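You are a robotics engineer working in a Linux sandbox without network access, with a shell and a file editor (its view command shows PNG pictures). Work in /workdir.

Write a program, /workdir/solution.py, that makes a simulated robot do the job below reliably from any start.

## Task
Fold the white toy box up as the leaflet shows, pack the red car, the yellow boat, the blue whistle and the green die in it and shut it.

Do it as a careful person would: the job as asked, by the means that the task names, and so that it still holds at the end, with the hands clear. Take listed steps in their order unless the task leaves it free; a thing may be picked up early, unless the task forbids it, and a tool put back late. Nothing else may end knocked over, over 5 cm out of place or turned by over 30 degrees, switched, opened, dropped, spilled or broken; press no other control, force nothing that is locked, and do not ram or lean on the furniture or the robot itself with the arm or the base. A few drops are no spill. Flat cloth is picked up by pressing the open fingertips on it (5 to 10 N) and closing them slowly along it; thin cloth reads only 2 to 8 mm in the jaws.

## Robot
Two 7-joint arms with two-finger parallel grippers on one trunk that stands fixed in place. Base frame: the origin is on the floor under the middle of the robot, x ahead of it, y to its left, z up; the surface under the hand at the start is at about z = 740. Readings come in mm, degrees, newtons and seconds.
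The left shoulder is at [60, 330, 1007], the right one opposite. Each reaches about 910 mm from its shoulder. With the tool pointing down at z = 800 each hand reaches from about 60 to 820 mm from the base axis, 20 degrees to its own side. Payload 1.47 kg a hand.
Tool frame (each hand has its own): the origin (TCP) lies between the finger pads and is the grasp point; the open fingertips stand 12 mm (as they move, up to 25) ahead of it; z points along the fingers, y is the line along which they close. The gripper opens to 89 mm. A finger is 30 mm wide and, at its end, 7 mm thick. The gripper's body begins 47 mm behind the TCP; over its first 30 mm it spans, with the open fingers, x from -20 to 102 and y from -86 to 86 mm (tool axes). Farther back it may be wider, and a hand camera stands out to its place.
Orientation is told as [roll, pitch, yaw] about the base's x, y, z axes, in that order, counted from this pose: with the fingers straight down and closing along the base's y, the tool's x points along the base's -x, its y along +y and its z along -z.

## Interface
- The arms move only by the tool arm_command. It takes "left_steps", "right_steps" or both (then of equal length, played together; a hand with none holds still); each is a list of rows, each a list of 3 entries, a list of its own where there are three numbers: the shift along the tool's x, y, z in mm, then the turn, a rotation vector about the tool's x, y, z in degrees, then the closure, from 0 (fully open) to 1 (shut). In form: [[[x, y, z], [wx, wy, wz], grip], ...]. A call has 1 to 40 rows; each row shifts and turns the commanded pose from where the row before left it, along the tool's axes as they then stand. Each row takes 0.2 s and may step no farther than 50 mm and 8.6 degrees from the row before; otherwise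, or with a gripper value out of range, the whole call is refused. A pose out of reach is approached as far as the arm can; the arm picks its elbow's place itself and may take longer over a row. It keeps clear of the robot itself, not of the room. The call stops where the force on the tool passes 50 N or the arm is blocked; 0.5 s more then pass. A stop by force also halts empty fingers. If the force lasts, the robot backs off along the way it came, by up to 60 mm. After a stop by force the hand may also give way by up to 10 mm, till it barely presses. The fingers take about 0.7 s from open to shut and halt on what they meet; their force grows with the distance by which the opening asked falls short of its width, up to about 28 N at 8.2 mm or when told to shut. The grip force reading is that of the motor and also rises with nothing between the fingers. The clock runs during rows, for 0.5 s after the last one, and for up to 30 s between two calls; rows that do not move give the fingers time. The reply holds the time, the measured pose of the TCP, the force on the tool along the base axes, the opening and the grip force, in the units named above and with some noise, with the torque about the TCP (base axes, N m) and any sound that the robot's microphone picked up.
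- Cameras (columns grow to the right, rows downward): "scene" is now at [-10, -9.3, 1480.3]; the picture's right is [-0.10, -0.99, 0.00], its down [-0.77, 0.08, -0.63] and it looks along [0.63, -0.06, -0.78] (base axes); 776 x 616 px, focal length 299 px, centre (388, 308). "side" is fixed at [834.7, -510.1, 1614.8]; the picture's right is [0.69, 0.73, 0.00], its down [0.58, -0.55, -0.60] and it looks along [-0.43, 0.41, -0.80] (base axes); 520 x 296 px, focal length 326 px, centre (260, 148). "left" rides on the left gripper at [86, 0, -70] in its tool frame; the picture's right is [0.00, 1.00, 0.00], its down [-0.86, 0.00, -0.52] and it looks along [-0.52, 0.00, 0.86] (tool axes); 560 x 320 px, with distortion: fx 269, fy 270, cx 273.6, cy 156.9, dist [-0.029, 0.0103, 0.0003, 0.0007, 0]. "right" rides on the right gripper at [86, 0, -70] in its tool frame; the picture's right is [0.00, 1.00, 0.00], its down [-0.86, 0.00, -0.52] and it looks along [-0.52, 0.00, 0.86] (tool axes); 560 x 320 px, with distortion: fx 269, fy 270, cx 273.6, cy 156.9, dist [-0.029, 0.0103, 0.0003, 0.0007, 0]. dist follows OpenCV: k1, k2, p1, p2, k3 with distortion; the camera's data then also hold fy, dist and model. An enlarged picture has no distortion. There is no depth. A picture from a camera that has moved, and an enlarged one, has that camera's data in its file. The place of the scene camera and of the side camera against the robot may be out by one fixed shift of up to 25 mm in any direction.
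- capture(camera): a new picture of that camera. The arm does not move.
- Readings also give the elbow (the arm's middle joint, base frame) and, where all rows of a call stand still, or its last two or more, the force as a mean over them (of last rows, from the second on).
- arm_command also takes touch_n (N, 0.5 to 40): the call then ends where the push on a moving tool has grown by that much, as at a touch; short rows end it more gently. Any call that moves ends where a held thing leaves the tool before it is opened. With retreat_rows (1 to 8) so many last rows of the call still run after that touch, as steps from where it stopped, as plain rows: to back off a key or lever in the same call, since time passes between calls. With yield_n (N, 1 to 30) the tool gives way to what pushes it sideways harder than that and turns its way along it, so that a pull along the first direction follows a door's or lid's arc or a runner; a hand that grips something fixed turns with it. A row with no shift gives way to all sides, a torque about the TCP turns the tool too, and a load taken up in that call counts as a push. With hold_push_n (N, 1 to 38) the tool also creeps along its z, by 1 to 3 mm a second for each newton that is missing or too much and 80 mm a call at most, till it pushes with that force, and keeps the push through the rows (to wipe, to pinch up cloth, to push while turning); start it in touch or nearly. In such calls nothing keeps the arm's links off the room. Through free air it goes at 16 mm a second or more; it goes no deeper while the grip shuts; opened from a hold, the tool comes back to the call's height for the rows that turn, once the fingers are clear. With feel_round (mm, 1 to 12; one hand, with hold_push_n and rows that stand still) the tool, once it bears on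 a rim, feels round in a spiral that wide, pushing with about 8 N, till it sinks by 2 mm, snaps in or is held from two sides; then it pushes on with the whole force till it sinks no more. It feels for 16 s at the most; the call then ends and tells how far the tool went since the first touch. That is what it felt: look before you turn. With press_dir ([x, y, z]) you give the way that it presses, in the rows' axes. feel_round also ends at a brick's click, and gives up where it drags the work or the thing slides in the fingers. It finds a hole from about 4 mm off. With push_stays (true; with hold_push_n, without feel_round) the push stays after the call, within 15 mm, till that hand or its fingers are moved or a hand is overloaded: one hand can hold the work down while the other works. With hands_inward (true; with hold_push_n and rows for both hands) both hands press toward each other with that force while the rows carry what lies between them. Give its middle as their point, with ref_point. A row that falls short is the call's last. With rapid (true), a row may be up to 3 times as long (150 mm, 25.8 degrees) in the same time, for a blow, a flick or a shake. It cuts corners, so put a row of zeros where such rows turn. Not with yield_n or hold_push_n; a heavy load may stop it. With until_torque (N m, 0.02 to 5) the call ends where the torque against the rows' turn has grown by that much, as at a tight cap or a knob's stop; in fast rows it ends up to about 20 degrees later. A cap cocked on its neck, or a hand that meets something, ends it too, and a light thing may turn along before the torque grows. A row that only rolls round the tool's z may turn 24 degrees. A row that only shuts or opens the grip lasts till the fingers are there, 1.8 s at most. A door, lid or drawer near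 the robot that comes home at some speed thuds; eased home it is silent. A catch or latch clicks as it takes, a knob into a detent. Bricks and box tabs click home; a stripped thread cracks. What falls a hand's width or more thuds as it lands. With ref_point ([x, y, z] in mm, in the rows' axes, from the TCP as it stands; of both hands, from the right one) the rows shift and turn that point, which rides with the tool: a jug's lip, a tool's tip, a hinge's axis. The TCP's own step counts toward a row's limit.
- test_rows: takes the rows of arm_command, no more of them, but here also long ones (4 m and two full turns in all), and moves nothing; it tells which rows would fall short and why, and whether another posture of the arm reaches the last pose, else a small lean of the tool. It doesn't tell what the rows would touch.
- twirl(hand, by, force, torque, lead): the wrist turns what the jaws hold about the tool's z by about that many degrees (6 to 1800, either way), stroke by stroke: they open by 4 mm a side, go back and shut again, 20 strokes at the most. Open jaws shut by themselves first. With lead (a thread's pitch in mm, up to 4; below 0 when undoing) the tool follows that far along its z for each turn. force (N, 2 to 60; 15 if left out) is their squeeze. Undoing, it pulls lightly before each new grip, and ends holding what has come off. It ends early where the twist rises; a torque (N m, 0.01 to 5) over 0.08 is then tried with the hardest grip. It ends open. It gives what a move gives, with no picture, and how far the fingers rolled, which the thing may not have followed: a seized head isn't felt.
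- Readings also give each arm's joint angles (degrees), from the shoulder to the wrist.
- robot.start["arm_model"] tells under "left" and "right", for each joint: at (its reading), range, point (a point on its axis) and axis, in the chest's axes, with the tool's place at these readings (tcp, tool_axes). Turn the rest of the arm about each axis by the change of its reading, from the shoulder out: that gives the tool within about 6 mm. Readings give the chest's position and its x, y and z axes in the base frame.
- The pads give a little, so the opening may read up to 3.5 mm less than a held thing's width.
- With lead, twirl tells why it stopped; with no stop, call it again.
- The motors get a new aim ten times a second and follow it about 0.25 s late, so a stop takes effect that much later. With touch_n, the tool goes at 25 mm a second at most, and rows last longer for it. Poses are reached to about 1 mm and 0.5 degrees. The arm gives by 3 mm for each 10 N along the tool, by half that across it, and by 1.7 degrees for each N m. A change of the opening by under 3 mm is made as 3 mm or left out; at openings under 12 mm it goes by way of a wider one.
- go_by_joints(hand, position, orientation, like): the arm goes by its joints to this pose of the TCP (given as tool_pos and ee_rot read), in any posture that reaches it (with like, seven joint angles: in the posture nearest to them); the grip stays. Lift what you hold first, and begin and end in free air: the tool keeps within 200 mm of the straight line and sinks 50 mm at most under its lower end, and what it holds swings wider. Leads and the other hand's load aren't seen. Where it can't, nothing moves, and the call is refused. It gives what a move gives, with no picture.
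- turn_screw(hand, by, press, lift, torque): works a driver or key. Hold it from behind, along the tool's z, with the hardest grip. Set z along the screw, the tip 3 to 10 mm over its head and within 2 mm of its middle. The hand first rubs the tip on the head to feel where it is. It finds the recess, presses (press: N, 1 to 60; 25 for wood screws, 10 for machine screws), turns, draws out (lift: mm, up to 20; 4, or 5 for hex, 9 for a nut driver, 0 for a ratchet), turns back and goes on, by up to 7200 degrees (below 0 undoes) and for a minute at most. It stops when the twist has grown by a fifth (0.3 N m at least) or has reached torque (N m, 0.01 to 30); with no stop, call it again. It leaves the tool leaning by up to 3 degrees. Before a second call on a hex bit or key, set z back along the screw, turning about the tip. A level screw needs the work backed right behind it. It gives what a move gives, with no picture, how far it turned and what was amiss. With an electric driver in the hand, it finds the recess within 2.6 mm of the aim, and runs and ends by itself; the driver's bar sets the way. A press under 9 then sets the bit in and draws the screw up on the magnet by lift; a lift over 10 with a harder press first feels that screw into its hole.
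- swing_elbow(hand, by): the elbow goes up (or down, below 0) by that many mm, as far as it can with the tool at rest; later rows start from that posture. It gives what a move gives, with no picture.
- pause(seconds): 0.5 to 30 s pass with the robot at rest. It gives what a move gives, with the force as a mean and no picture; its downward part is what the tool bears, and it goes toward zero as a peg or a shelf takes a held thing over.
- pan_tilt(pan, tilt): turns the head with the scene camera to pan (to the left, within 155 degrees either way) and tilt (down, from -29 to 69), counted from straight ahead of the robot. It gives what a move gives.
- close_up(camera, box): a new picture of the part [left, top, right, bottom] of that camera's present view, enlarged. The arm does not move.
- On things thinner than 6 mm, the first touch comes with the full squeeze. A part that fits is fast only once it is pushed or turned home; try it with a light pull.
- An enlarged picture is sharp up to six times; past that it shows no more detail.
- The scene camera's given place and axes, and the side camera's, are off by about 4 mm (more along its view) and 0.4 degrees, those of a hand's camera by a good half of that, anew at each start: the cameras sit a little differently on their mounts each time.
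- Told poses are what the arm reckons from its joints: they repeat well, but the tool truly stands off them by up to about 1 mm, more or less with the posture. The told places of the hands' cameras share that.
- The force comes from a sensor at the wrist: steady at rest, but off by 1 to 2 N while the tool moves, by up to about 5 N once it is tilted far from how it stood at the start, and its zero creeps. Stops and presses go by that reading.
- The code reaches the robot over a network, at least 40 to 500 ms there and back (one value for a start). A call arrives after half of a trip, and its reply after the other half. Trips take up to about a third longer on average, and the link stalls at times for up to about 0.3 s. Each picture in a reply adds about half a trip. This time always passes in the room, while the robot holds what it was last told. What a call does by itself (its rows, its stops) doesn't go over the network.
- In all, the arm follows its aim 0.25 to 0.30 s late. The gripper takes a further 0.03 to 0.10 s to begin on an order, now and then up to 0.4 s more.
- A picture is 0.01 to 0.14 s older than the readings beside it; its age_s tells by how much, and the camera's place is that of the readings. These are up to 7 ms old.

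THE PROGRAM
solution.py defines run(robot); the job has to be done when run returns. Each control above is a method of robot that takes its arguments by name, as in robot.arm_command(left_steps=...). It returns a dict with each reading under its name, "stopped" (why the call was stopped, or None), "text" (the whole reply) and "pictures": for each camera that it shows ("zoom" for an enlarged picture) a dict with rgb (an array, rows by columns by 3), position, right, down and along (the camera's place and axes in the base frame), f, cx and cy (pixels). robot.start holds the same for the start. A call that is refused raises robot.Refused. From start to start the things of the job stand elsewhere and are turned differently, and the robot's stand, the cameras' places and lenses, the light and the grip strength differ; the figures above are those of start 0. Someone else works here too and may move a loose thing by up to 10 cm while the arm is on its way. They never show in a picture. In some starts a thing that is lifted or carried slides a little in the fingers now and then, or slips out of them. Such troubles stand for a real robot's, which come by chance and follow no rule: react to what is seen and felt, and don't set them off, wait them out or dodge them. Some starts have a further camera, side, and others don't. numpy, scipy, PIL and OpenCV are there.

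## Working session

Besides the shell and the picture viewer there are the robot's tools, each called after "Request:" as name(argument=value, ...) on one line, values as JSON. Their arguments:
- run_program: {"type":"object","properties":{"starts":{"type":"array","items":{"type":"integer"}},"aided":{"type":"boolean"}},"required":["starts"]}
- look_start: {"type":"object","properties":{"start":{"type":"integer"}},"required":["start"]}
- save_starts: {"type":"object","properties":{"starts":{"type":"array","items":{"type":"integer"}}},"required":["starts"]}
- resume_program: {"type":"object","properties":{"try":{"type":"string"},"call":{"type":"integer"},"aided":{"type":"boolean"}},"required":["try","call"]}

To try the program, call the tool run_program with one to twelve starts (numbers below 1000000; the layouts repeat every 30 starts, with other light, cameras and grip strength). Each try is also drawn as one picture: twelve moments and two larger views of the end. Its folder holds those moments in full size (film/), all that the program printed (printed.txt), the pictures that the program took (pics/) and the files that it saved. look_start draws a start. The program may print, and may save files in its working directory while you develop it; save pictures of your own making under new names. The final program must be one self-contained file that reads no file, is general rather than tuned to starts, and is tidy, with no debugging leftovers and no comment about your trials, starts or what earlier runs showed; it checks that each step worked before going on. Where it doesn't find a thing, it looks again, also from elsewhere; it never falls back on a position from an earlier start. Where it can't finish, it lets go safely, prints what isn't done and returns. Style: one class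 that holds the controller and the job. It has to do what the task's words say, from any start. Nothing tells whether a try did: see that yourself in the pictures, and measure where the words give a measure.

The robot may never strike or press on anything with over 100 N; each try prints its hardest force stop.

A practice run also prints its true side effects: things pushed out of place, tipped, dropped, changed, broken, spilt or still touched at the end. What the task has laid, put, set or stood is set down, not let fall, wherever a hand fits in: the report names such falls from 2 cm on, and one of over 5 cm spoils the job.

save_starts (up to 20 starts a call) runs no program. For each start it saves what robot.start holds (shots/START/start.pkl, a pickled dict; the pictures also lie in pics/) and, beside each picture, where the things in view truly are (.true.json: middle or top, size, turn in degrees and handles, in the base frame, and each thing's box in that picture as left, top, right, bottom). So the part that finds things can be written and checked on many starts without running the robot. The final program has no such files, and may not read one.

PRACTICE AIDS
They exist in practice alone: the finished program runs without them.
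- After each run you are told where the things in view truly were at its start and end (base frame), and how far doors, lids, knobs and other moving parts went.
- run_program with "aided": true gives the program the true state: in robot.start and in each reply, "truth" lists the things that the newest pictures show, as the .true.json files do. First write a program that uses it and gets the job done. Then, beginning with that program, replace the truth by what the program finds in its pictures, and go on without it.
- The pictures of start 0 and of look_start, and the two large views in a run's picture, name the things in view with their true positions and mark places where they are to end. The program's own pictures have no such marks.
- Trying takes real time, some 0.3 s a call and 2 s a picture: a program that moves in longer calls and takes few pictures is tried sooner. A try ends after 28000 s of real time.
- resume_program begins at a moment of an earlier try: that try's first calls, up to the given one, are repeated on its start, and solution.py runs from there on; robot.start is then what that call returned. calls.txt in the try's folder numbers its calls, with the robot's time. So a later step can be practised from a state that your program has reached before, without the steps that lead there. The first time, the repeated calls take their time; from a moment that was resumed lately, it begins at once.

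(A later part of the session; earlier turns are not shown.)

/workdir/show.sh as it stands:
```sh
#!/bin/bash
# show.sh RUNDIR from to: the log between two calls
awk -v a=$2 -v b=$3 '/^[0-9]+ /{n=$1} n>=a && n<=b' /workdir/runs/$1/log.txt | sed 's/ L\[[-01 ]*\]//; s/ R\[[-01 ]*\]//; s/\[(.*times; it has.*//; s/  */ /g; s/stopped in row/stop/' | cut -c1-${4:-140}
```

```bash
cd /workdir; sed -n 420,780p dev/job.py
```

```text
        """Adjust the `free` values of the model (name: how far it may be off) to the edges in the picture."""
        names, spread = list(free), np.array(list(free.values()))
        model, first = dict(model), np.array([model.get(name, 0.0) for name in free])
        values = first.copy()
        for span in spans:
            edges = self.edges(picture, model, span)

            def across_edges(trial):
                points = np.einsum("ijk,ik->ij", self.panel_frames(trial)[edges["panel"], :3], edges["flat"])
                return np.einsum("ij,ij->i", project(remounted(picture, trial), points) - edges["pixel"], edges["normal"])

            slopes = np.column_stack([across_edges({**model, name: value + 0.05}) / 0.05 for name, value in zip(names, values)])
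            step = np.zeros(len(names))
            for tolerance in span * edges["scale"] * np.array([1, 0.5, 0.3, 0.2, 0.2]):
                weights = edges["strength"] / (1 + ((edges["offset"] - slopes @ step) / tolerance) ** 2) / tolerance ** 2 / 8
                step = np.linalg.solve((slopes.T * weights) @ slopes + np.diag(spread ** -2.0),
                                       (slopes.T * weights) @ edges["offset"] + (first - values) / spread ** 2)
            values = values + step
            model.update(zip(names, values))
        return model

    def support(self, picture, model):
        """The share of the model's visible edges that the picture bears out."""
        return self.edges(picture, model, 1.5)["strength"].mean()

    def ground(self, low, high, step, height=0.0):
        """A grid of points over the table; its rows run along x."""
        x, y = np.meshgrid(np.arange(low[0], high[0], step), np.arange(low[1], high[1], step), indexing="ij")
        return np.stack([x, y, np.full_like(x, self.table + height, float)], -1)

    def silhouette(self, model, eye, grid):
        """The part of the grid that the box covers or hides from the eye."""
        mask = np.zeros(grid.shape[:2], np.uint8)
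        for frame, (_, outline) in zip(self.panel_frames(model), PANELS.values()):
            rays = np.array(outline) @ frame[:3, :2].T + frame[:3, 3] - eye
            cells = (eye + rays * (grid[0, 0, 2] - eye[2]) / rays[:, 2:] - grid[0, 0]) / (grid[1, 0, 0] - grid[0, 0, 0])
            cv2.fillConvexPoly(mask, np.round(cells[:, 1::-1] * 16).astype(np.int32), 1, shift=4)
        return mask

    def search(self, picture, model, yaws):
        """The place and yaw at which the box, as now folded, best matches the white in the picture."""
        grid = self.ground((-150, -750), (1250, 750), 4.0)
        white = sample(picture["white"], project(picture, grid))
        white = np.clip(white / np.percentile(white, 97), 0, 1)
        white[self.behind_arms(picture, grid) | (self.on_map(self.room, grid) < 1)] = 0.3
        middle, best = np.array([model["x"], model["y"]]), (-np.inf, model)
        for yaw in yaws:
            shape = self.silhouette({**model, "yaw": yaw}, picture["position"], self.ground(middle - 340, middle + 340, 4.0))
            outer, inner = cv2.dilate(shape, np.ones((7, 7))) - shape, shape - cv2.erode(shape, np.ones((7, 7)))
            scores = cv2.matchTemplate(white, (inner / inner.sum() - outer / outer.sum()).astype(np.float32), cv2.TM_CCORR)
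            _, score, _, (column, row) = cv2.minMaxLoc(scores)
            if score > best[0]:
                best = score, {**model, "x": grid[row, column, 0] + 340, "y": grid[row, column, 1] + 340, "yaw": yaw}
        return best[1]

    def prepared(self, picture, camera):
        """A picture with its camera's data as arrays, the known mount error taken out and a whiteness channel."""
        rgb = picture["rgb"].astype(np.float32)
        picture = {**picture, **{k: np.array(picture[k], float) for k in ("position", "right", "down", "along")}}
        picture.update(camera=camera, white=cv2.GaussianBlur(2 * rgb[..., 2] - rgb[..., 0], (0, 0), 0.7))
        return remounted(picture, self.mount) if camera == "scene" else picture

    def capture(self, camera):
        return self.prepared(self.call("capture", camera=camera)["pictures"][camera], camera)

    def close_up(self, points):
        """An enlarged scene picture that holds these points."""
        size = np.array(self.overview["rgb"].shape[1::-1])
        pixels = project(self.overview, points)
        half = size * np.clip((np.ptp(pixels, axis=0) / size).max() / 2, 1 / 12, 1 / 2)
        middle = np.clip((pixels.min(0) + pixels.max(0)) / 2, half, size - half)
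        reply = self.call("close_up", camera="scene", box=np.r_[middle - half, middle + half].round().astype(int).tolist())
        return self.prepared(reply["pictures"]["zoom"], "scene")

    def corners(self, model):
        return np.vstack([np.array(outline) @ frame[:3, :2].T + frame[:3, 3]
                          for frame, (_, outline) in zip(self.panel_frames(model), PANELS.values())])

    def card_points(self):
        """Points all over the panels that stand clear of the table."""
        middles = np.array([np.mean(outline, axis=0) for _, outline in PANELS.values()])[self.rim_panel]
        frames = self.panel_frames(self.box)[self.rim_panel]
        points = np.vstack([np.einsum("ijk,ik->ij", frames[:, :3, :2], middles + share * (self.rim_point - middles)) + frames[:, :3, 3]
                            for share in (0.33, 0.67, 1)])
        return points[points[:, 2] > self.table + 8]

    def box_top(self):
        return max(self.corners(self.box)[:, 2].max(), self.table + 55)

    def set_box(self, model):
        """`along` points from the front wall to the lid; `across` away from the robot."""
        self.box = model
        self.centre = np.array([model["x"], model["y"], self.table])
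        self.along = np.array([cos(model["yaw"]), sin(model["yaw"]), 0.0])
        self.across = np.cross(self.along, UP) * np.sign(self.along[1])
        self.front_hand, self.lid_hand = HANDS if self.along[1] < 0 else HANDS[::-1]

    def at(self, a, b, z=0.0):
        return self.centre + a * self.across + b * self.along + z * UP

    def on_box(self, places):
        """How far places lie across and along from the middle of the box's floor."""
        return (places - self.centre) @ self.across, (places - self.centre) @ self.along

    def outward(self, hand):
        return self.along if hand == self.lid_hand else -self.along

    def box_picture(self, model):
        corners = self.corners(model)
        return self.close_up(np.vstack([corners + [45, 45, 0], corners - [45, 45, 0], corners + 90 * UP]))

    def follow(self, picture, model, moved):
        """The model fitted to the picture; the `moved` panels may stand at any angle."""
        if moved:
            model = self.fit(picture, model, POSE, spans=(8, 4, 3))
        for name in moved:
            angles = np.arange(-46.0 if "ear" in name else -1.0, 125, 3)
            merits = [self.edges(picture, {**model, name: angle}, 1.5)["evidence"] - 0.02 * abs(angle - model[name]) for angle in angles]
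            model = {**model, name: angles[np.argmax(merits)]}
        free = {name: 6.0 if name in moved else 1.5 for name in PANELS if name in moved or abs(model[name]) > 5}
        return self.fit(picture, model, {**POSE, **free}, spans=(4, 3, 2, 2) if moved else (10, 7, 4, 3, 2, 2))

    def likeliest(self, picture, model, names, guesses):
        """The best fit that begins at one of these sets of angles."""
        def merit(model, span=1.5):
            return (self.edges(picture, model, span)["strength"] - 0.5).sum()

        models = sorted(({**model, **dict(zip(names, guess))} for guess in guesses), key=lambda model: -merit(model, 4))
        free = {**POSE, **dict.fromkeys(names, 12.0)}
        return max((self.fit(picture, model, free, spans=(14, 10, 7, 4, 3, 2, 2)) for model in models[:4]), key=merit)

    def look(self, model, moved, guesses):
        """How well a new picture bears out the model once it is fitted, and that model."""
        picture = self.box_picture(model)
        for _ in range(3):
            model = self.likeliest(picture, model, moved, guesses) if guesses else self.follow(picture, model, moved)
            if (support := self.support(picture, model)) > 0.8:
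                break
            model = self.fit(picture, model, POSE, spans=(16, 10, 7, 5))
            moved = moved if guesses else (*moved, *(name for name in ("back wall", "lid") if name not in moved))
        return support, model

    def locate(self, *moved, guesses=()):
        """Find the box again. If it is not where and as expected, it is sought all over the table, also as last seen."""
        looks = [self.look(self.box, moved, guesses)]
        for model in (self.box, self.seen, self.box):
            if max(support for support, _ in looks) > (0.8 if len(looks) < 3 else 0.65):
                break
            if len(looks) == 3:
                for hand in HANDS:
                    self.withdraw(hand)
            whole = self.capture("scene")
            model = self.search(whole, model, model["yaw"] + np.arange(-45, 46, 3))
            looks.append(self.look(self.fit(whole, model, POSE, spans=(16, 10, 7, 5)), moved, guesses))
        support, model = max(looks, key=lambda look: look[0])
        if support <= 0.65 or self.on_map(self.room, [model["x"], model["y"]]) < 1:
            raise RuntimeError("the box cannot be made out")
        if model["x"] < self.edge + 45:
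            raise RuntimeError("the box is too near the table's edge to be worked on")
        self.seen = dict(model)
        self.set_box(model)

    # ------------------------------------------------------------ survey
    def survey(self):
        """Find the blank, feel the table's height and tie the scene camera to the arms."""
        for hand in HANDS:
            self.withdraw(hand)
        self.overview = self.capture("scene")
        model = self.search(self.overview, self.box, range(0, 360, 3))
        model = self.fit(self.overview, model, {**POSE, "dz": 20.0}, spans=(20, 14, 10, 7, 5))
        self.mount = {"dz": model.pop("dz")}
        self.overview = remounted(self.overview, self.mount)
        self.set_box(model)
        self.locate()
        self.feel_table()
        for _ in range(3):
            self.locate()
            before = self.centre
            views = [view for hand in HANDS for view in self.hand_views(hand)]
            self.locate()
            if len(views) > 1 and np.linalg.norm(self.centre - before) < 2:
                break
        else:
            raise RuntimeError("the hand cameras do not find the blank")
        self.set_box({**self.box, **{key: np.mean([model[key] for _, model in views]) for key in POSE}})
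        picture = self.box_picture(self.box)
        model = self.fit(picture, self.box, {"dx": 30.0, "dy": 30.0}, spans=(45, 35, 25, 16, 10))
        model = self.fit(picture, model, dict(zip(MOUNT, (15, 15, 15, 0.4, 0.4, 0.4))))
        self.mount = {key: self.mount.get(key, 0.0) + model[key] for key in MOUNT}
        self.overview = self.capture("scene")
        for picture in [self.overview] + [picture for picture, _ in views]:
            floor = np.array([[self.at(a, b, 2) for a in range(-70, 71, 10)] for b in range(-50, 110, 10)])
            colours = sample(picture["rgb"], project(picture, floor)).reshape(-1, 3)
            self.gains[picture["camera"]] = 1 / np.percentile(colours, 70, axis=0).astype(np.float32)
        self.edge = self.find_edge()
        self.map_table()

    def feel_table(self):
        hand = self.nearest_hand(self.centre)
        self.travel(hand, self.at(-20, 20, 35), tool_frame([1, 0]), 0.0)
        if not self.shift(hand, -60 * UP, speed=25, touch_n=6):
            raise RuntimeError("the finger does not meet the blank")
        self.pressed[hand] = self.press(hand, 4)
        self.table = self.tip(hand)[2] - 1.6
        self.withdraw(hand)

    def hand_views(self, hand):
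        """Two looks at the blank from opposite sides, in whose mean the hand camera's own error cancels."""
        over = self.at(-50, 60, 200)
        reach = over[:2] - SHOULDER[hand][:2]
        over[:2] -= unit(reach) * max(np.linalg.norm(reach) - 600, 0)
        views = []
        for side in (-1, 1):
            self.travel(hand, over, tool_frame([0, side]), 0.0)
            self.wait(0.5)
            picture = self.capture(hand)
            model = self.fit(picture, self.box, POSE, spans=(45, 35, 25, 16, 10, 7))
            model = self.fit(picture, model, {**POSE, **dict(zip(MOUNT, (0.1, 0.1, 3, 0.25, 0.25, 0.01)))}, spans=(7, 5, 4, 3, 3))
            if self.support(picture, model) > 0.7:
                views.append((picture, model))
        self.withdraw(hand)
        return views if len(views) == 2 else []

    def colours(self, picture, grid):
        """Hue, saturation and brightness over the grid, with the card as white."""
        return cv2.cvtColor(sample(picture["rgb"], project(picture, grid)) * self.gains[picture["camera"]], cv2.COLOR_RGB2HSV)

    def table_colours(self, picture, grid):
        """The colours over the grid, the table's own colour, and where the blank lies."""
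        colours = self.colours(picture, grid)
        card = self.silhouette(self.box, picture["position"], grid)
        around = (cv2.dilate(card, np.ones((21, 21))) > card) & (colours[..., 2] > 0.1)
        return colours, np.median(colours[around], axis=0), cv2.dilate(card, np.ones((5, 5)))

    def find_edge(self):
        """The x at which the table's colour begins."""
        grid = self.ground((50, -450), (self.centre[0] + 100, 450), 1.5)
        colours, table, card = self.table_colours(self.overview, grid)
        likeness = np.clip(1 - np.linalg.norm((colours - table) / [25, 0.4, 0.4 * table[2]], axis=-1), 0, 1)
        rise = ((likeness[4:] - likeness[:-4]) * (1 - card[2:-2])).sum(1)
        return grid[np.argmax(np.convolve(rise, np.ones(3), "same")) + 2, 0, 0]

    def map_table(self):
        """Find the toys, and how far each spot of the table is from anything else."""
        self.grid = self.ground((100, -700), (1100, 700), 4.0)
        colours, table, card = self.table_colours(self.overview, self.grid)
        bare = (abs(colours - table)[..., :2] < [10, 0.18]).all(-1) & (colours[..., 2] > 0.5 * table[2])
        free = cv2.medianBlur(bare.astype(np.uint8), 5) | card
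        self.toy_ground = free.copy()
        for name in TOYS:
            free[np.linalg.norm(self.grid - self.find_toy(name)[0], axis=-1) < 48] = 1
        row = np.searchsorted(self.grid[:, 0, 0], self.edge + 16)
        free[:row] = free[row]
        blocked = cv2.morphologyEx(1 - free, cv2.MORPH_OPEN, np.ones((3, 3)))
        self.room = 4 * cv2.distanceTransform(1 - blocked, cv2.DIST_L2, 5)
        for hand in HANDS:
            ys = self.grid[0, :, 1] * np.sign(SHOULDER[hand][1])
            end = ys[(ys > 300) & (self.room[0] < 1)].min(initial=700)
            self.leeway[hand] = max(end - 150 - abs(SHOULDER[hand][1]), 5.0)

    def on_map(self, layer, places):
        cells = np.clip((np.asarray(places)[..., :2] - self.grid[0, 0, :2]) / 4, 0, np.array(layer.shape) - 1).round().astype(int)
        return layer[cells[..., 0], cells[..., 1]]

    # ------------------------------------------------------------ toys
    def toy_blobs(self, picture, name, low, high, step):
        """Patches with a toy's colour, the likeliest first, as (misfit in size, middle, long axis)."""
        (length, width, height), (first, last), _ = TOYS[name]
        grid = self.ground(low, high, step, 0.6 * height)
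        hue, saturation, value = cv2.split(self.colours(picture, grid))
        mask = ((hue - first) % 360 < last - first) & (saturation > (0.4 if first < 45 else 0.22)) & (value > 0.2)
        mask = cv2.morphologyEx(cv2.medianBlur(mask.astype(np.uint8), 3), cv2.MORPH_CLOSE, np.ones((int(7 / step) | 1,) * 2))
        blobs = []
        for contour in cv2.findContours(mask, cv2.RETR_EXTERNAL, cv2.CHAIN_APPROX_NONE)[0]:
            _, sides, angle = cv2.minAreaRect(contour)
            moments = cv2.moments(contour)
            if moments["m00"] < 4:
                continue
            angle += 90 * (sides[1] > sides[0])
            middle = np.r_[grid[0, 0, :2] + step * np.array([moments["m01"], moments["m10"]]) / moments["m00"], self.table]
            axis, ray = np.array([sin(angle), cos(angle), 0.0]), middle - picture["position"]
            smear = 0.5 * height * abs(np.array([ray @ axis, ray @ np.cross(UP, axis)]) / ray[2])
            size = step * (np.sort(sides)[::-1] + 1)
            blobs.append((abs(np.log(size / (smear + [length, width]))).sum(), middle, axis))
        return sorted(blobs, key=lambda blob: blob[0])

    def sightings(self, picture, name, near, radius):
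        """What may be a toy within `radius` of a place."""
        return self.toy_blobs(picture, name, near[:2] - radius, near[:2] + radius, 1.0)

    def looks_for(self, name):
        """Sightings of a toy, picture by picture: enlarged scene pictures first, then the hand cameras'."""
        low, high = (self.edge - 10, -650), (1000, 650)
        blobs = [blob for blob in self.toy_blobs(self.capture("scene"), name, low, high, 2.0) if blob[0] < 2]
        among_things = cv2.blur(1.0 - self.toy_ground, (31, 31))
        for _, middle, _ in sorted(blobs, key=lambda blob: blob[0] + 3 * self.on_map(among_things, blob[1]))[:2]:
            picture = self.close_up(middle + 70 * np.array([[1, 1, 0], [1, -1, 0], [-1, 1, 0], [-1, -1, 0]]))
            yield self.sightings(picture, name, middle, 60)
        for y in sorted((-300, -100, 100, 300), key=lambda y: abs(y - self.toys.get(name, [self.centre])[0][1])):
            over = np.array([self.edge + 280, y, self.table + 260])
            hand = self.nearest_hand(over)
            self.travel(hand, over, self.within_reach(hand, over, tool_frame([1, 0], [-1, 0, 0], 15)), 0.0)
            picture = self.capture(hand)
            self.withdraw(hand)
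            yield self.sightings(picture, name, over, 300)

    def find_toy(self, name):
        """A toy's middle and long axis. If no picture shows all of it, a part that shows beside the box's card will do."""
        found = []
        for blobs in self.looks_for(name):
            found += [blob for blob in blobs if blob[0] < 0.65 or (blob[0] < 1.6 and self.by_the_box(blob[1]))]
            if blobs and blobs[0][0] < 0.65:
                break
        if not found:
            raise RuntimeError("the %s is not to be seen" % name)
        self.toys[name] = min(found, key=lambda blob: blob[0])[1:]
        return self.toys[name]

    def grip_on(self, hand, name):
        """The fingertip place, frame and opening that take a toy with the gripper clear of what is round it.

        Near a wall the jaws may close along the wall, off the toy's middle and less wide open.
        Grips that have been tried on it where it lies are shunned."""
        middle, axis = self.toys[name]
        tried = [camera for place, camera in self.grips if np.linalg.norm(place - middle) < 30]
        things = np.vstack([self.card_points()] + [self.footprint(other) + 15 * UP for other in self.toys if other != name])
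        foot, normal, grips = middle, UP, []
        if self.in_tray(name) and (past := self.on_box(middle)[1] - 72) > 5:
            # It lies on the slope of the back wall.
            slope = turn(np.cross(self.along, UP), self.box["back wall"])
            foot, normal = middle - past * self.along + (past + 7) * slope @ self.along, slope @ UP
        for line, spin in product((axis, self.along), range(0, 360, 90)):
            camera = turn(UP, spin) @ line
            span = np.ptp(self.footprint(name) @ np.cross(UP, camera))
            dislike = 1.5 * abs(span - self.usual_span(name)) + 50 * abs(sin(2 * (heading(camera) - heading(axis))))
            dislike += 40 * sum(camera @ other > 0.7 for other in tried) + 0.05 * abs(heading(camera)) + 100 * (abs(heading(camera)) > 130)
            for toward, lean in [(0, 0), *product(range(0, 360, 45), (12, 24, 36))]:
                frame = self.within_reach(hand, middle + 60 * UP, tool_frame(camera, turn(UP, toward) @ axis, lean))
                frame = self.within_reach(hand, middle - 90 * frame[:, 2], frame)
                pitch, roll, _ = normal @ frame
                lift = FINGER * abs(pitch) + (span / 2 + 10) * abs(roll)
                tip = foot + (3 + lift) * normal + FINGER * pitch * (frame[:, 0] - pitch * normal)
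                body = tip + np.array([[0, 45, -80], [0, -45, -80], [70, 0, -80], [0, 0, -200]]) @ frame.T
                cost = dislike + np.maximum(45 - self.on_map(self.room, body), 0).sum() + 2 * lift + 6 * span * abs(roll)
                for aside, play in product((0, -7, 7, -13, 13), (12, 7)):
                    depth = intrusion(things, tip + aside * camera, frame, (-20, 20, span / 2 + play + 12, 4))
                    grips.append((cost + 4 * depth + 12 * max(depth - 4, 0) + 2.5 * abs(aside) - 4 * play,
                                  depth, tip + aside * camera, frame, span + 2.0 * play))
        _, depth, *grip = min(grips, key=lambda grip: grip[0])
        if depth > 10 and self.in_tray(name):
            raise RuntimeError("there is no room for the fingers beside the " + name)
        return grip

    def usual_span(self, name):
        return TOYS[name][0][0 if name in HELD_END_TO_END else 1]

    def footprint(self, name):
        (length, width, _), (middle, axis) = TOYS[name][0], self.toys[name]
        return np.array([middle + a * length * axis + b * width * np.cross(UP, axis) for a in (-0.5, 0, 0.5) for b in (-0.5, 0, 0.5)])

    def pick(self, name):
```

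```bash
cd /workdir; sed -n 780,1110p dev/job.py
```

```text
    def pick(self, name):
        """Take a toy up. Returns the hand that holds it."""
        hand = self.nearest_hand(self.find_toy(name)[0])
        tip, frame, opening = self.grip_on(hand, name)
        for _ in range(3):
            self.travel(hand, tip - 90 * frame[:, 2], self.within_reach(hand, tip - 90 * frame[:, 2], frame), opening)
            blobs, before = self.sightings(self.capture(hand), name, tip, 150), frame
            if blobs and blobs[0][0] < 0.65:
                self.toys[name] = blobs[0][1:]
                tip, frame, opening = self.grip_on(hand, name)
            if np.linalg.norm(self.tip(hand) + 90 * frame[:, 2] - tip) < 25 and np.trace(before.T @ frame) > 1 + 2 * cos(35):
                break
        self.grips.append((self.toys[name][0], frame[:, 0]))
        self.move(hand, *[(tip - back * frame[:, 2], frame, opening) for back in (70, 45, 28)], speed=120)
        if self.move(hand, (tip, frame, opening), speed=25, touch_n=7) and self.tip(hand)[2] > tip[2] + 9:
            raise RuntimeError("a finger met something beside the " + name)
        if self.jaws(hand, 0.0) < 10:
            raise RuntimeError("the fingers missed the " + name)
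        return hand

    def route(self, hand, start, goal):
        """Two stops on a short way that keeps over the table, clear of what stands about and, if it can, of the raised lid."""
        a, b = self.on_box(self.grid)
        near_lid = (np.hypot(np.maximum(abs(a) - 83, 0), np.maximum(abs(b - 175) - 50, 0)) < 105) & (self.box["back wall"] > 12)
        lacks = [110 - self.room, self.edge + 70 - self.grid[..., 0], np.linalg.norm((self.grid - SHOULDER[hand])[..., :2], axis=-1) - 720]
        toll = 1 + 6 * near_lid + (np.maximum(lacks, 0) ** 2).sum(0) / 100

        def cost(here, there):
            return np.linalg.norm(there - here, axis=-1) * self.on_map(toll, np.linspace(here, there, 30)).mean(0)

        spots = np.vstack([start, goal, self.grid[::8, ::8][toll[::8, ::8] < 30]])
        totals = np.array([cost(start, spot) + cost(spot, spots) for spot in spots]) + cost(spots, goal)
        return spots[list(np.unravel_index(np.argmin(totals), totals.shape))]

    def low_way(self, hand, goal, camera):
        """Waypoints that take a toy to just over the goal, low over the table, and higher only where the box is in the way."""
        tip, frame, _ = self.aimed(hand)
        hang = tip[2] - self.table + 28 * np.linalg.norm(frame[:2, 2])
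        start = tip - frame[:, 2] * (self.table + 40 + hang - tip[2]) / -frame[2, 2]
        stops = np.vstack([start, self.route(hand, start, goal), goal])[:, :2]
        runs = np.r_[0, np.cumsum(np.linalg.norm(np.diff(stops, axis=0), axis=1) + 1)]
        card, poses, lifts = self.card_points(), [], []
        for run in np.linspace(0, runs[-1], int(runs[-1] / 25) + 2):
            place = np.array([np.interp(run, runs, stops[:, 0]), np.interp(run, runs, stops[:, 1]), start[2]])
            turned = self.between(hand, frame, tool_frame(camera), min(run / min(runs[-1], 120), 1))
            for lift in range(0, 200, 4):
                turned = self.within_reach(hand, place - lift * turned[:, 2], turned)
                if intrusion(card, place - lift * turned[:, 2], turned, (-45, 45, 50, hang + 18)) <= 0:
                    break
            poses.append((place, turned))
            lifts.append(lift)
        for i, (place, turned) in enumerate(poses):
            place = place - max(lifts[max(i - 1, 0):i + 2]) * turned[:, 2]
            yield place, self.within_reach(hand, place, turned), 0.0
        yield goal + (20 + hang) * UP, turned, 0.0

    def carry(self, hand, goal, camera):
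        self.move(hand, *self.low_way(hand, goal, camera), speed=150)
        if self.state[hand + "_gripper_width"] < 10:
            raise RuntimeError("the toy slipped out")
        self.set_down(hand, goal[2])

    def set_down(self, hand, surface):
        self.shift(hand, UP * (surface - 1 - self.aimed(hand)[0][2]), speed=20, touch_n=4)
        self.jaws(hand, self.state[hand + "_gripper_width"] + 12)
        self.shift(hand, 85 * UP)

    def free_spot(self, name, crowding):
        """The nearest spot for a toy that is, as far as can be, out of the blank's way, in reach and clear of other things."""
        spots, here = self.grid[::3, ::3].reshape(-1, 3), self.toys[name][0]
        reach = np.linalg.norm((spots - SHOULDER[self.nearest_hand(here)])[:, :2], axis=1)
        lacks = [1.5 * (88 - self.on_map(crowding, spots)), 0.7 * (95 - self.on_map(self.room, spots)),
                 2 * (self.edge + 70 - spots[:, 0]), abs(reach - 480) - 200]
        lacks += [85 - np.linalg.norm(spots - place, axis=1) for other, (place, _) in self.toys.items() if other != name]
        return spots[np.argmin(np.linalg.norm(spots - here, axis=1) + (np.maximum(lacks, 0) ** 2).sum(0))]

    def clear_away(self, name, crowding):
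        """Move a toy that lies in the blank's way."""
        def attempt():
            hand = self.pick(name)
            self.carry(hand, self.free_spot(name, crowding), self.aim[hand][1][:, 0])

        def done():
            here = self.find_toy(name)[0]
            return self.in_tray(name) or self.on_map(crowding, here) > 72 or np.linalg.norm(self.free_spot(name, crowding) - here) < 20

        self.achieve("the %s is in the way" % name, attempt, done, tries=6)

    def by_the_box(self, place):
        a, b = self.on_box(place)
        return abs(a) < 130 and -117 < b < 270

    def in_tray(self, name):
        a, b = self.on_box(self.toys[name][0])
        return self.clicks >= 2 and abs(a) < 84 and -70 < b < 95

    def packed(self, name):
        """Whether a toy lies in the box, with room for the lid's wings and flap to go in beside it."""
        a, b = self.on_box(self.footprint(name))
        return abs(a).max() < 80 and abs(b - 6).max() < 67

    def stand_off(self, name):
        """Slide the box away from a toy that lies against it: a finger between the two would knock the box about."""
        if self.by_the_box(self.toys[name][0]) and not self.in_tray(name):
            a, b = self.on_box(self.toys[name][0])
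            shifts = [(a + 145) * self.across, (a - 145) * self.across, (b + 132) * self.along, (b - 285) * self.along]
            x, y, _ = self.centre + min(shifts, key=np.linalg.norm)
            self.slide_to({"x": max(x, self.edge + 60), "y": y, "yaw": self.box["yaw"]})
            self.withdraw(self.front_hand)
            self.locate()

    def pack(self, name):
        """Set a toy down in the box. One that falls in is taken up and set in its own place."""
        fallen, tries_inside = False, 0

        def attempt():
            nonlocal fallen, tries_inside
            fallen, tries_inside = False, tries_inside + self.in_tray(name)
            # A toy that falls on the lid can weigh it down, which tips the tray up.
            if self.box["floor"] > 12:
                self.make_room(self.box)
                self.stand_tray()
            self.slide_box(70)
            self.stand_off(name)
            hand = self.pick(name)
            # Turning the camera toward the arm's own side draws the elbow in; the other way would swing it out.
            side = np.sign(SHOULDER[hand][1])
            camera = [0, side if side * self.split(hand, self.aim[hand][1])[3] > -45 else -side]
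            if abs(self.state[hand + "_gripper_width"] - self.usual_span(name)) > 14:
                camera = [1, 0]
            fallen = True
            self.carry(hand, self.at(*TOYS[name][2], 1.6), camera)
            fallen = False

        def done():
            fold = self.box["floor"] + self.box["back wall"]
            self.locate("floor", "back wall", guesses=[(0, fold), (fold, 0), (0, fold / 2)])
            self.find_toy(name)
            return self.box["floor"] <= 12 and (self.in_tray(name) if tries_inside >= 3 else self.packed(name) and not fallen)

        self.achieve("the %s is not in the box" % name, attempt, done, tries=7)

    def check_packing(self):
        self.slide_box(25)
        for name in TOYS:
            self.pack(name)

    # ------------------------------------------------------------ making room
    def work_place(self):
        """Where to fold: square to the robot, clear of the leaflet, the near wing well on or off the table."""
        y = -50 * np.sign(self.along[1])

        def cost(x):
            far_side = [(x + 138, y + b * np.sign(self.along[1])) for b in range(-140, 261, 20)]
            depth = x - self.edge
            return abs(x - 500) + 10 * max(95 - self.on_map(self.room, far_side).min(), 0) + 1000 * (depth < 96 or 116 < depth < 148)

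        return {"x": min(np.arange(self.edge, self.edge + 300, 2), key=cost), "y": y, "yaw": 90 * np.sign(self.along[1])}

    def slide_way(self, goal):
        """The box's poses on the way to the goal."""
        change = {key: goal[key] - self.box[key] for key in POSE}
        change["yaw"] = (change["yaw"] + 180) % 360 - 180
        return [{**self.box, **{key: self.box[key] + change[key] * share for key in POSE}} for share in np.linspace(0, 1, 9)]

    def make_room(self, goal):
        swept = np.bitwise_or.reduce([self.silhouette(model, 1e5 * UP, self.grid) for model in self.slide_way(goal)])
        crowding = 4 * cv2.distanceTransform(1 - swept, cv2.DIST_L2, 5)
        for name in TOYS:
            self.clear_away(name, crowding)

    def slide_to(self, goal):
        """Take the box by its near side wall and slide it."""
        hand, lean = self.front_hand, -4.0
        tip, frame = self.at(-86 - 20 * sin(lean), 0, 21), tool_frame(self.outward(hand), -self.across, lean)
        self.travel(hand, tip, frame, 36.0)
        self.pinch(hand)
        way = []
        for model in self.slide_way(goal)[1:]:
            spin = turn(UP, model["yaw"] - self.box["yaw"])
            way.append(([model["x"], model["y"], self.table] + spin @ (tip - self.centre), spin @ frame, 0.0))
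        self.move(hand, *way, speed=60)
        self.jaws(hand, 36.0)
        self.set_box(model)

    def slide_box(self, tolerance=6):
        """Bring the box to the work place."""
        goal = self.work_place()

        def attempt():
            self.make_room(goal)
            self.locate()
            self.slide_to(goal)

        def done():
            self.locate()
            return np.linalg.norm(self.centre[:2] - [goal["x"], goal["y"]]) < tolerance and abs(self.along[0]) < 0.007 * tolerance

        self.achieve("the blank is not at the work place", attempt, done)

    # ------------------------------------------------------------ steps and their checks
    def recover(self, hand):
        """After a mishap: set down or release what is between the fingers and rise."""
        if hand in self.pressed:
            return self.let_up(hand)
        self.settle(hand)
        opening = self.state[hand + "_gripper_width"]
        if self.width[hand] < 1 and opening > 12:
            self.set_down(hand, self.table)
        elif self.tip(hand)[2] < self.table + 150:
            self.jaws(hand, max(opening, 12.0))
            self.shift(hand, -60 * self.aim[hand][1][:, 2], speed=80, loose=60)

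    def let_go(self):
        """Free the working hand before the holding one, and take the upper hand away before the lower."""
        for action, order in [(self.recover, lambda hand: hand in self.pressed), (self.withdraw, lambda hand: -self.tip(hand)[2])]:
            for hand in sorted(HANDS, key=order):
                try:
                    action(hand)
                except RuntimeError as trouble:
                    print("While letting go:", trouble)

    def achieve(self, shortfall, attempt, done, tries=4):
        """Repeat an attempt till the look that follows it shows the step done."""
        for _ in range(tries):
            if done():
                return
            try:
                attempt()
            except RuntimeError as trouble:
                print("Trying again:", trouble)
                self.let_go()
            for hand in sorted(HANDS, key=lambda hand: hand in self.pressed):
                self.withdraw(hand)
        if not done():
            raise RuntimeError(shortfall)

    def crease(self, least, attempt, *names, loose=()):
        """Fold till these panels stand at the `least` angle or more; the `loose` ones may move with them."""
        def done():
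            self.locate(*names, *loose)
            return min(self.box[name] for name in names) >= least

        self.achieve("the %s will not stay up" % " or ".join(names), attempt, done, tries=5)

    # ------------------------------------------------------------ folding moves
    def yielding(self, hand, place):
        """The shift of the aim that adds one newton of downward push, and no sideways one."""
        arm = place - SHOULDER[hand]
        reach = np.linalg.norm(arm[:2])
        return -UP * 0.15 + 1.5e-6 * reach * (arm[2] * np.r_[arm[:2], 0] / reach - reach * UP)

    def press(self, hand, newtons):
        """Press straight down from just above a surface; returns the shift of the aim."""
        idle, tip = self.force(hand)[2], self.aimed(hand)[0]
        step = self.yielding(hand, tip)
        self.move(hand, (tip - 3 * UP, *self.aimed(hand)[1:]),
                  (tip - 3 * UP + step * newtons, *self.aimed(hand)[1:]), speed=30, loose=45)
        for _ in range(2):
            missing = newtons - (self.force(hand)[2] - idle)
            if abs(missing) > 2 + 0.05 * newtons:
                self.shift(hand, step * np.clip(missing, -12, 12), speed=30, loose=45)
        if self.force(hand)[2] - idle < 0.5 * newtons - 3:
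            raise RuntimeError("the finger finds nothing to press on")
        return self.aimed(hand)[0] - tip

    def hold_down(self, hand, a, b, lean=25.0, newtons=36.0):
        """Pin the box with a fingertip, and see that it still lies where it was seen."""
        for _ in range(3):
            before, tip = self.centre, self.at(a, b, 5 + 7 * sin(lean))
            self.travel(hand, tip, self.within_reach(hand, tip, tool_frame(self.across, self.outward(hand), lean)), 0.0)
            self.pressed[hand] = self.press(hand, newtons)
            self.locate()
            if hand in self.pressed and np.linalg.norm(self.centre - before) < 8:
                return
            self.withdraw(hand)
        raise RuntimeError("the box does not lie still")

    def pinch(self, hand):
        if self.jaws(hand, 0.0) < 0.8:
            raise RuntimeError("the fingers missed the card")

    def let_up(self, hand):
        tip, frame, width = self.aimed(hand)
        tip = tip - self.pressed.pop(hand)
        self.move(hand, (tip, frame, width), (tip + 15 * UP, frame, width), speed=60, loose=40)
        self.settle(hand)

    def lift_edge(self, hand, crease, inward, length, frame, angle):
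        """Push on the free edge of a low panel and rise with it, so that it buckles up to about 43 degrees."""
        start = crease - inward * (length * cos(angle) + FINGER + 4) + max(length * sin(angle) - 7, 3) * UP
        self.travel(hand, start, frame, 0.0)
        for _ in range(4):
            idle = self.force(hand)
            if angle < 10:
                self.press(hand, 3)
            for _ in range(12):
                force = self.force(hand) - idle
                if (missing := PRY + force @ inward) < 1:
                    break
                # Pushing away from the shoulder digs the fingertip in, so it is eased up as it goes.
                self.shift(hand, inward * min(0.3 * missing + 0.4, 2.5) + 0.2 * max(force[2] - 3, 0) * UP, speed=6, loose=40)
            if self.ride_up(hand, inward, length, idle, self.tip(hand)[2] - (start[2] - self.table - 3)):
                return
            self.settle(hand)
            self.move(hand, (np.r_[start[:2], self.tip(hand)[2] + 4] - inward * 3, frame, 0.0),
                      (start + 4 * UP, frame, 0.0), (start, frame, 0.0), speed=80)
        raise RuntimeError("a panel keeps slipping off the finger")

    def ride_up(self, hand, inward, length, idle, ground):
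        """Follow the arc of a panel's edge with a steady push. False if the edge slips off."""
        while True:
            force, height = self.force(hand) - idle, max(self.tip(hand)[2] - ground, 0)
            if -force @ inward < 1 or height > 0.62 * length:
                return -force @ inward >= 1
            heights = height + (np.linspace(0, min(9, 0.68 * length - height), 5) if height > 1 else np.array([0, 2.5]))
            runs = np.sqrt(length ** 2 - height ** 2) - np.sqrt(length ** 2 - heights ** 2)
            firmer = np.clip(0.3 * (PRY * (1 - height / length) + force @ inward), -1.5, 1.5) + (0.2 * force[2] * inward[0] if height <= 1 else 0)
            tip, frame, width = self.aimed(hand)
            self.move(hand, *[(tip + (z - height) * UP + (run + firmer) * inward, frame, width)
                              for z, run in zip(heights[1:], runs[1:])], speed=30, loose=40)

    def pry(self, hand, crease, inward, length, camera, angle):
        """Raise a low panel past upright."""
        frame = tool_frame(camera)
        self.lift_edge(hand, crease, inward, length, frame, angle)
        self.move(hand, *[(crease - inward * (FINGER + length * cos(t)) + UP * (length * sin(t) - 5), frame, 0.0)
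                          for t in (58, 70, 82, 94, 104)], speed=50, loose=15)
        self.move(hand, (crease - inward * (0.45 * length + FINGER) + UP * (length - 8), frame, 0.0),
                  (crease - inward * (length + FINGER) + UP * 0.65 * length, frame, 0.0), speed=100, loose=15)
        self.settle(hand)
```

```bash
cd /workdir; sed -n 1110,1433p dev/job.py
```

```text
        self.settle(hand)

    def overfold(self, hand, hinge, inward, length, camera, angle, seconds):
        """Sweep a raised panel over to `angle` and hold it there, so that it stays upright."""
        frame = tool_frame(camera)
        radius = length - 12

        def touching(t, r):
            return hinge - inward * (r * cos(t) + sin(t) + FINGER) + UP * (1 + r * sin(t) - cos(t)), frame, 0.0

        start = (hinge - inward * (length + FINGER) + UP * 0.35 * length, frame, 0.0)
        arc = [(hinge - inward * (FINGER + 7) + UP * (radius - 12), frame, 0.0), touching(115, radius - 7)]
        arc += [touching(t, radius) for t in np.linspace(132, angle, 3)]
        self.move(hand, start, *arc, speed=60, loose=15)
        self.wait(seconds)
        self.move(hand, *arc[-2::-1], start, speed=80)

    def fold_panel(self, hand, now, crease, inward, length, camera, angle, seconds=8):
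        """Fold a panel that stands at `now` degrees, by way of `angle`, so that it stays upright."""
        if now < 40:
            self.pry(hand, crease, inward, length, camera, now)
        else:
            self.travel(hand, crease - inward * (length + FINGER) + UP * 0.35 * length, tool_frame(camera), 0.0)
        self.overfold(hand, crease, inward, length, camera, angle + 5 * (now > 70), seconds)

    def fold_side(self, side):
        name, sign = side + " side", SIDES[side]

        def attempt():
            holder = HANDS[int(self.across[1] < 0)] if side == "near" else self.lid_hand
            worker, end = HANDS[holder == "left"], self.outward(holder) @ self.along
            if -8 < self.at(sign * 138.3, -20 * end)[0] - self.edge < 15 and self.box[name] < 10:
                self.hold_down(holder, 0, 50, lean=0, newtons=10)
                self.push(holder, -UP, 10, [np.array([-4.0, 0, 0])] * 9)
                self.pressed[holder] = np.zeros(3)
                return self.set_box({**self.box, "x": self.box["x"] - 26})
            self.hold_down(holder, -sign * 50, 40 * end)
            self.fold_panel(worker, self.box[name], self.at(sign * 86, -20 * end), -sign * self.across, 52.3, self.across, 152)
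            self.box.update(zip(family(name), (88.0, -12.0, -12.0)))

        self.crease(82, attempt, name, loose=family(name)[1:])

    def fold_ear(self, hand, side, end, now):
        """Sweep an ear that stands at `now` degrees in about its upright crease and hold it there."""
        frame = tool_frame(self.across)

        def touching(t):
            a, b = 86 - 38 * sin(t) + 16 * cos(t), 69.7 + 38 * cos(t) + 16 * sin(t)
            return self.at(side * a, end * b, 14), frame, 0.0

        self.travel(hand, *touching(min(now - 20, -30)))
        self.move(hand, *[touching(t) for t in np.linspace(-10, 153 if now < 70 else 160, 12)], speed=70)
        self.wait(8)
        self.move(hand, *[touching(t) for t in (125, 105, 85, 62)], speed=100)
        self.shift(hand, 60 * UP)

    def fold_ears(self, which, end):
        holder, worker = (self.front_hand, self.lid_hand)[::end]
        ears = {"%s %s ear" % (side, which): sign for side, sign in SIDES.items()}

        def attempt():
            self.hold_down(holder, 0, -end * 45, lean=20, newtons=12)
            for name, sign in ears.items():
                if self.box[name] < 86:
                    self.fold_ear(worker, sign, end, self.box[name])
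                    self.box[name] = 90.0

        self.crease(85, attempt, *ears)

    def front_point(self, out, z):
        return self.at(0, -72 - out, z)

    def raise_front(self):
        """Stand the inner wall up, pinch it and carry it over the front crease, which raises the front wall."""
        hand = self.front_hand
        self.fold_panel(hand, self.box["wall top"] + self.box["inner wall"], self.front_point(54, 0), self.along, 54, -self.along, 140, 2)
        self.box.update({"wall top": 45.0, "inner wall": 45.0})
        frame = tool_frame(self.across)
        self.travel(hand, self.front_point(58, 26), frame, 44.0)
        self.move(hand, (self.front_point(55, 26), frame, 0.0), speed=60)
        self.move(hand, *[(self.front_point(55 * cos(t), 23 + 55.5 * sin(t)), frame, 0.0) for t in range(10, 91, 10)], speed=40, loose=15)
        self.wait(5)
        self.move(hand, *[(self.front_point(55 * cos(t), 23 + 55.5 * sin(t)), frame, 0.0) for t in (80, 70, 60)], speed=60, loose=15)
        self.jaws(hand, 40.0)
        self.shift(hand, 45 * UP)

    def roll_over(self):
        hand = self.front_hand

        def straddle(out, z, lean, width):
            frame = tool_frame(self.across, -self.along, lean)
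            gap = frame[:, 1] * np.sign(frame[:, 1] @ -self.along)
            return self.front_point(out, z) + 20 * self.across + gap * width / 2, frame, width

        self.travel(hand, *straddle(75, 72, 0, 40))
        self.move(hand, *[straddle(*p) for p in [(10, 72, 15, 40), (-15, 68, 25, 40), (-30, 60, 25, 37), (-32, 52, 22, 37)]], speed=40)
        for p in [(-31.5, 45, 16, 37), (-31, 38, 10, 33.5), (-30, 30, 5, 33.5), (-28, 22, 0, 30), (-24, 17, 0, 26)]:
            self.move(hand, straddle(*p), speed=40, loose=25)
        self.withdraw(self.lid_hand)
        for p in [(-18, 15, 0, 20), (-10, 16, 0, 14)]:
            self.move(hand, straddle(*p), speed=30, loose=25)

    def lock_front(self):
        """With the double wall between the fingers, press on its top with the palm till the tabs click home."""
        hand = self.front_hand
        frame = tool_frame(self.across, -self.across, 45)
        self.move(hand, (self.at(25, -69.5, 32), frame, 14.0), speed=50)
        self.move(hand, (self.at(25, -69.5, 21), frame, 14.0), speed=30, loose=15)
        for width, newtons in [(5, 12), (5, 36), (9, 38), (16, 4), (0, 4), (4, 20), (7, 38), (10, 38)]:
            self.width[hand] = width
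            self.push(hand, -UP, newtons, [np.zeros(3)] * 14)
            if self.clicks >= 2:
                break
        self.width[hand] = 22.0
        self.push(hand, -UP, 30, [np.zeros(3)] * 8)
        self.shift(hand, 50 * UP, loose=40)

    def fold_front(self):
        walls = ("front wall", "wall top", "inner wall")

        def attempt():
            self.hold_down(self.lid_hand, 0, 48)
            if self.box["front wall"] < 35:
                self.raise_front()
            self.box.update(zip(walls, (52.0, 50.0, 50.0)))
            self.roll_over()
            self.box.update(dict.fromkeys(family("floor")[1:], 89.5))
            self.lock_front()

        def done():
            self.locate(*walls, guesses=[(90, 90, 90)] if self.clicks >= 2 else [(0, 0, 0), (0, 40, 40), (52, 50, 50), (90, 90, 90)])
            return self.clicks >= 2

        self.achieve("the front wall's tabs have not clicked into their slots", attempt, done)

    def swing(self, part, *angles):
        """Take the "floor" by its near wall, or the "back wall" by the near wing, and turn it about the back crease."""
        hand, a, radius, lean = (self.lid_hand, -86, 82, 25) if part == "floor" else (self.front_hand, -82.5, 125, 12)
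        away = -self.outward(hand)

        def swung(t, width, back=0.0):
            spin = turn(np.cross(away, UP), t)
            frame = spin @ tool_frame(away, away, lean)
            return self.at(a, 72, 0.8) + spin @ (UP * 27 + away * radius) - back * frame[:, 2], frame, width

        now = self.box[part]
        self.travel(hand, *swung(now, 30.0, 55))
        self.move(hand, swung(now, 30.0), speed=80)
        self.pinch(hand)
        for angle in angles:
            self.move(hand, *[swung(t, 0.0) for t in np.linspace(now, angle, int(abs(angle - now) / 8) + 2)[1:]], speed=50, loose=15)
            if self.state[hand + "_gripper_width"] < 0.8:
                raise RuntimeError("the card slipped out of the fingers")
            now = angle
            self.tuck_elbow(hand)
            if angle >= 90:
                self.wait(12)
        self.jaws(hand, 24.0)
        self.move(hand, swung(now, 24.0, 60))

    def fold_back(self):
        """Fold the back crease. The tray is the part that rises, so the lid's flaps stay on the table to be pried up."""
        def attempt():
            if self.box["floor"] < 5:
                self.slide_box(10)
            self.swing("floor", 50, 60, 70, 80, 91, 42)
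            self.box.update({"floor": 44.0, "back wall": 0.0})

        def done():
            self.locate("floor", "back wall")
            return self.box["floor"] > 30 and self.box["back wall"] < 4

        self.achieve("the back crease does not stay folded", attempt, done)

    def fold_wing(self, side):
        name, sign = side + " wing", SIDES[side]

        def attempt():
            self.hold_down(self.front_hand, -sign * 45, 168, lean=20)
            self.fold_panel(self.lid_hand, self.box[name], self.at(sign * 82.5, 212), -sign * self.across, 45, self.across, 155)
            self.box[name] = 91.0

        self.crease(88, attempt, name)

    def fold_flap(self):
        """The flap is left a little short of square: pressing on the front wall, it is what holds the lid down."""
        def attempt():
            self.hold_down(self.front_hand, 0, 164, lean=20)
            self.fold_panel(self.lid_hand, self.box["flap"], self.at(0, 261.1), -self.along, 44.4, self.along, 138)
            self.box["flap"] = 81.0

        self.crease(76, attempt, "flap")

    def stand_tray(self):
        """Lower the tray onto the table, which raises the lid."""
        def attempt():
            self.swing("floor", 0)
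            self.box.update({"back wall": self.box["floor"] - 5, "floor": 0.0})

        def done():
            self.locate("floor", "back wall")
            return self.box["floor"] < 5

        self.achieve("the tray does not stand on the table", attempt, done)

    def astride(self, fingertip, lean, side):
        """Pose with the jaws open along the box and the leading (side 1) or the rear (side -1) fingertip at a place."""
        frame = self.within_reach(self.lid_hand, fingertip + 33 * side * self.along, tool_frame(self.across, self.along, lean))
        return fingertip + side * 33 * frame[:, 1] * np.sign(frame[:, 1] @ self.along), frame, 66.0

    def pushing_lid(self, wall, lid, radius):
        """The leading finger behind the lid, `radius` from its crease, with the back wall and the lid at these angles."""
        t = wall + lid
        lean = np.clip(0.6 * t, 15, 47)
        place = self.at(0, 80 + 52.1 * cos(wall) + radius * cos(t), 52.1 * sin(wall) + radius * sin(t))
        return self.astride(place - (25 * (self.along * sin(lean) + UP * cos(lean)) if t < 70 else 0), lean, 1)

    def hooked(self, lid):
        """The leading finger holds the lid at this angle; the rear one, behind the back wall, keeps the box from sliding."""
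        return self.astride(self.at(0, 74.3, 45), 96 - lid, -1)

    def tucking(self, b, z, lean=35):
        """Pose with the fingers' leading corner at this place before the front wall."""
        frame = tool_frame(-self.along, -self.along, lean)
        return self.at(0, b, z) + FINGER * frame[:, 0], frame, 0.0

    def raise_lid(self):
        """Stand the back wall up and tip the lid forward, while the other hand pins the front wall."""
        wall, lid = self.box["back wall"], self.box["lid"]
        if lid < 20:
            way = [(t, 0, 137) for t in range(20, 66, 15)] + [(80, 0, 112), (90, 10, 75), (90, 30, 58)]
        else:
            # A lid that is already bent is pushed low down, so that the back wall stands up before the wings come down.
            way = [(wall - 10, lid, 35), (70, 35, 30), (90, 30, 30), (90, 42, 52)]
        self.travel(self.front_hand, *self.tucking(-64, 61, 20))
        self.pressed[self.front_hand] = self.press(self.front_hand, 15)
        tip, frame, width = self.pushing_lid(*way[0])
        self.travel(self.lid_hand, tip + 25 * self.along, frame, width)
        self.move(self.lid_hand, *[self.pushing_lid(*state) for state in way], self.hooked(49), speed=70)
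        self.let_up(self.front_hand)
        self.move(self.front_hand, self.tucking(-100, 80, 25), self.tucking(-135, 125), speed=100)

    def shut_lid(self):
        """Swing the lid over, and tuck its flap in with the other hand."""
        worker, helper = self.lid_hand, self.front_hand
        if self.box["back wall"] + self.box["lid"] < 125:
            self.raise_lid()
        else:
            tip, frame, width = self.hooked(49)
            self.travel(worker, tip + 25 * self.along, frame, width)
            self.travel(helper, *self.tucking(-135, 125))
        self.move(worker, self.hooked(49), self.hooked(58), self.hooked(66), speed=20)
        sweep = [(-118, 142), (-88, 140), (-89, 108), (-84, 90), (-72, 78), (-59, 72)]
        self.move(helper, *[self.tucking(b, z) for b, z in sweep], speed=40)
        if self.move(worker, self.hooked(72), self.hooked(76), speed=10, touch_n=10):
            raise RuntimeError("the flap does not go in")
        self.move(helper, self.tucking(-70, 72), self.tucking(-135, 120, 25), speed=50)
        self.withdraw(helper)
        self.move(worker, self.hooked(83), self.hooked(90), speed=15)
        self.wait(15)
        self.shift(worker, 25 * UP + 5 * self.along, speed=20)

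    def press_lid(self):
        """Press on the lid's front edge till the flap is in to its end."""
        hand = self.lid_hand
        self.travel(hand, self.at(0, -42, 80), tool_frame(self.along), 44.0)
        self.shift(hand, -29 * UP, speed=20, loose=12)
        self.wait(15)
        self.shift(hand, 25 * UP, speed=20)
        self.wait(5)

    def shut(self):
        def attempt():
            if self.box["back wall"] + self.box["lid"] < 26:
                self.swing("back wall", 40, 60, 75, 90, 38)
            elif self.lid_gap() > 35:
                self.shut_lid()
            else:
                self.press_lid()

        def done():
            self.locate("back wall", "lid", guesses=[(wall, lid) for wall in (2, 12, 22, 29, 36, 43, 50, 88) for lid in range(0, 94, 4)])
            return self.lid_gap() < 4.5

        self.achieve("the lid is not shut", attempt, done, tries=5)

    def lid_gap(self):
        """How far the lid's front edge stands above the front wall."""
        if self.box["back wall"] < 75:
            return np.inf
        return 52.1 * (sin(self.box["back wall"]) - 1) + 137 * sin(self.box["back wall"] + self.box["lid"])

    # ------------------------------------------------------------ the job
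    def place_blank(self):
        self.make_room(self.work_place())
        self.fold_side("near")
        self.slide_box()

    def steps(self):
        return [("find the blank and the toys", self.survey),
                ("fold up the near side", self.place_blank),
                ("fold up the far side", lambda: self.fold_side("far")),
                ("fold in the front ears", lambda: self.fold_ears("front", -1)),
                ("fold in the back ears", lambda: self.fold_ears("back", 1)),
                ("fold and lock the front wall", self.fold_front),
                ("fold up the back wall and lid", self.fold_back),
                ("fold the lid's flap", self.fold_flap),
                *[("fold the %s wing" % side, lambda side=side: self.fold_wing(side)) for side in SIDES],
                ("stand the box on its floor", self.stand_tray),
                *[("pack the " + name, lambda name=name: self.pack(name)) for name in TOYS],
                ("see that all toys are still in the box", self.check_packing),
                ("shut the lid", self.shut)]

    def run(self):
        steps, setbacks = self.steps(), 0
        while steps and setbacks < 3:
            try:
                steps[0][1]()
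                steps.pop(0)
            except Exception as trouble:
                print("Could not %s: %s" % (steps[0][0], trouble))
                setbacks += 1
                self.let_go()
        print("Not done: " + "; ".join(name for name, _ in steps) if steps else "The box is folded, packed and shut.")
```

```bash
cd /workdir; cat v.sh; ls | head -40; ls tries 2>/dev/null | tail -5; d=$(ls -d */083_start103 2>/dev/null); echo $d; grep -n -i "stop\|Trying" $d/printed.txt | head -10
```

```text
#!/bin/bash
# v.sh RUN from to [lines]
/workdir/show.sh $1 $2 $3 220 | sed "s/\[('hardest.*//; s/fw=.*in=[0-9]* //; s/ns=.*//" | cut -c1-150 | head -${4:-45}
__pycache__
dev
last.sh
mk.sh
mk2.sh
mk3.sh
mk4.sh
mkfinal.sh
pics
runs
shots
show.sh
solution.py
start0
sum.sh
v.sh
runs/083_start103
```

```bash
cd /workdir; cat show.sh; d=runs/083_start103; ls $d | head; head -30 $d/printed.txt | cut -c1-200; grep -n -i "stopped\|force" $d/calls.txt | head -5 | cut -c1-200
```

```text
#!/bin/bash
# show.sh RUNDIR from to: the log between two calls
awk -v a=$2 -v b=$3 '/^[0-9]+ /{n=$1} n>=a && n<=b' /workdir/runs/$1/log.txt | sed 's/ L\[[-01 ]*\]//; s/ R\[[-01 ]*\]//; s/\[(.*times; it has.*//; s/  */ /g; s/stopped in row/stop/' | cut -c1-${4:-140}
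calls.txt
film
film.png
fit004.jpg
fit013.jpg
fit017.jpg
fit021.jpg
fit026.jpg
fit030.jpg
fit032.jpg
The box is folded, packed and shut.
ANGLES Rs=89.6 Ls=89.4 fw=89.5 top=87.7 in=91.5 bw=87.7 lid=92.3 flap=87.5 Lw=90.6 Rw=89.9 Lfe=89.6 Rfe=89.6 Lbe=89.5 Rbe=89.5
```

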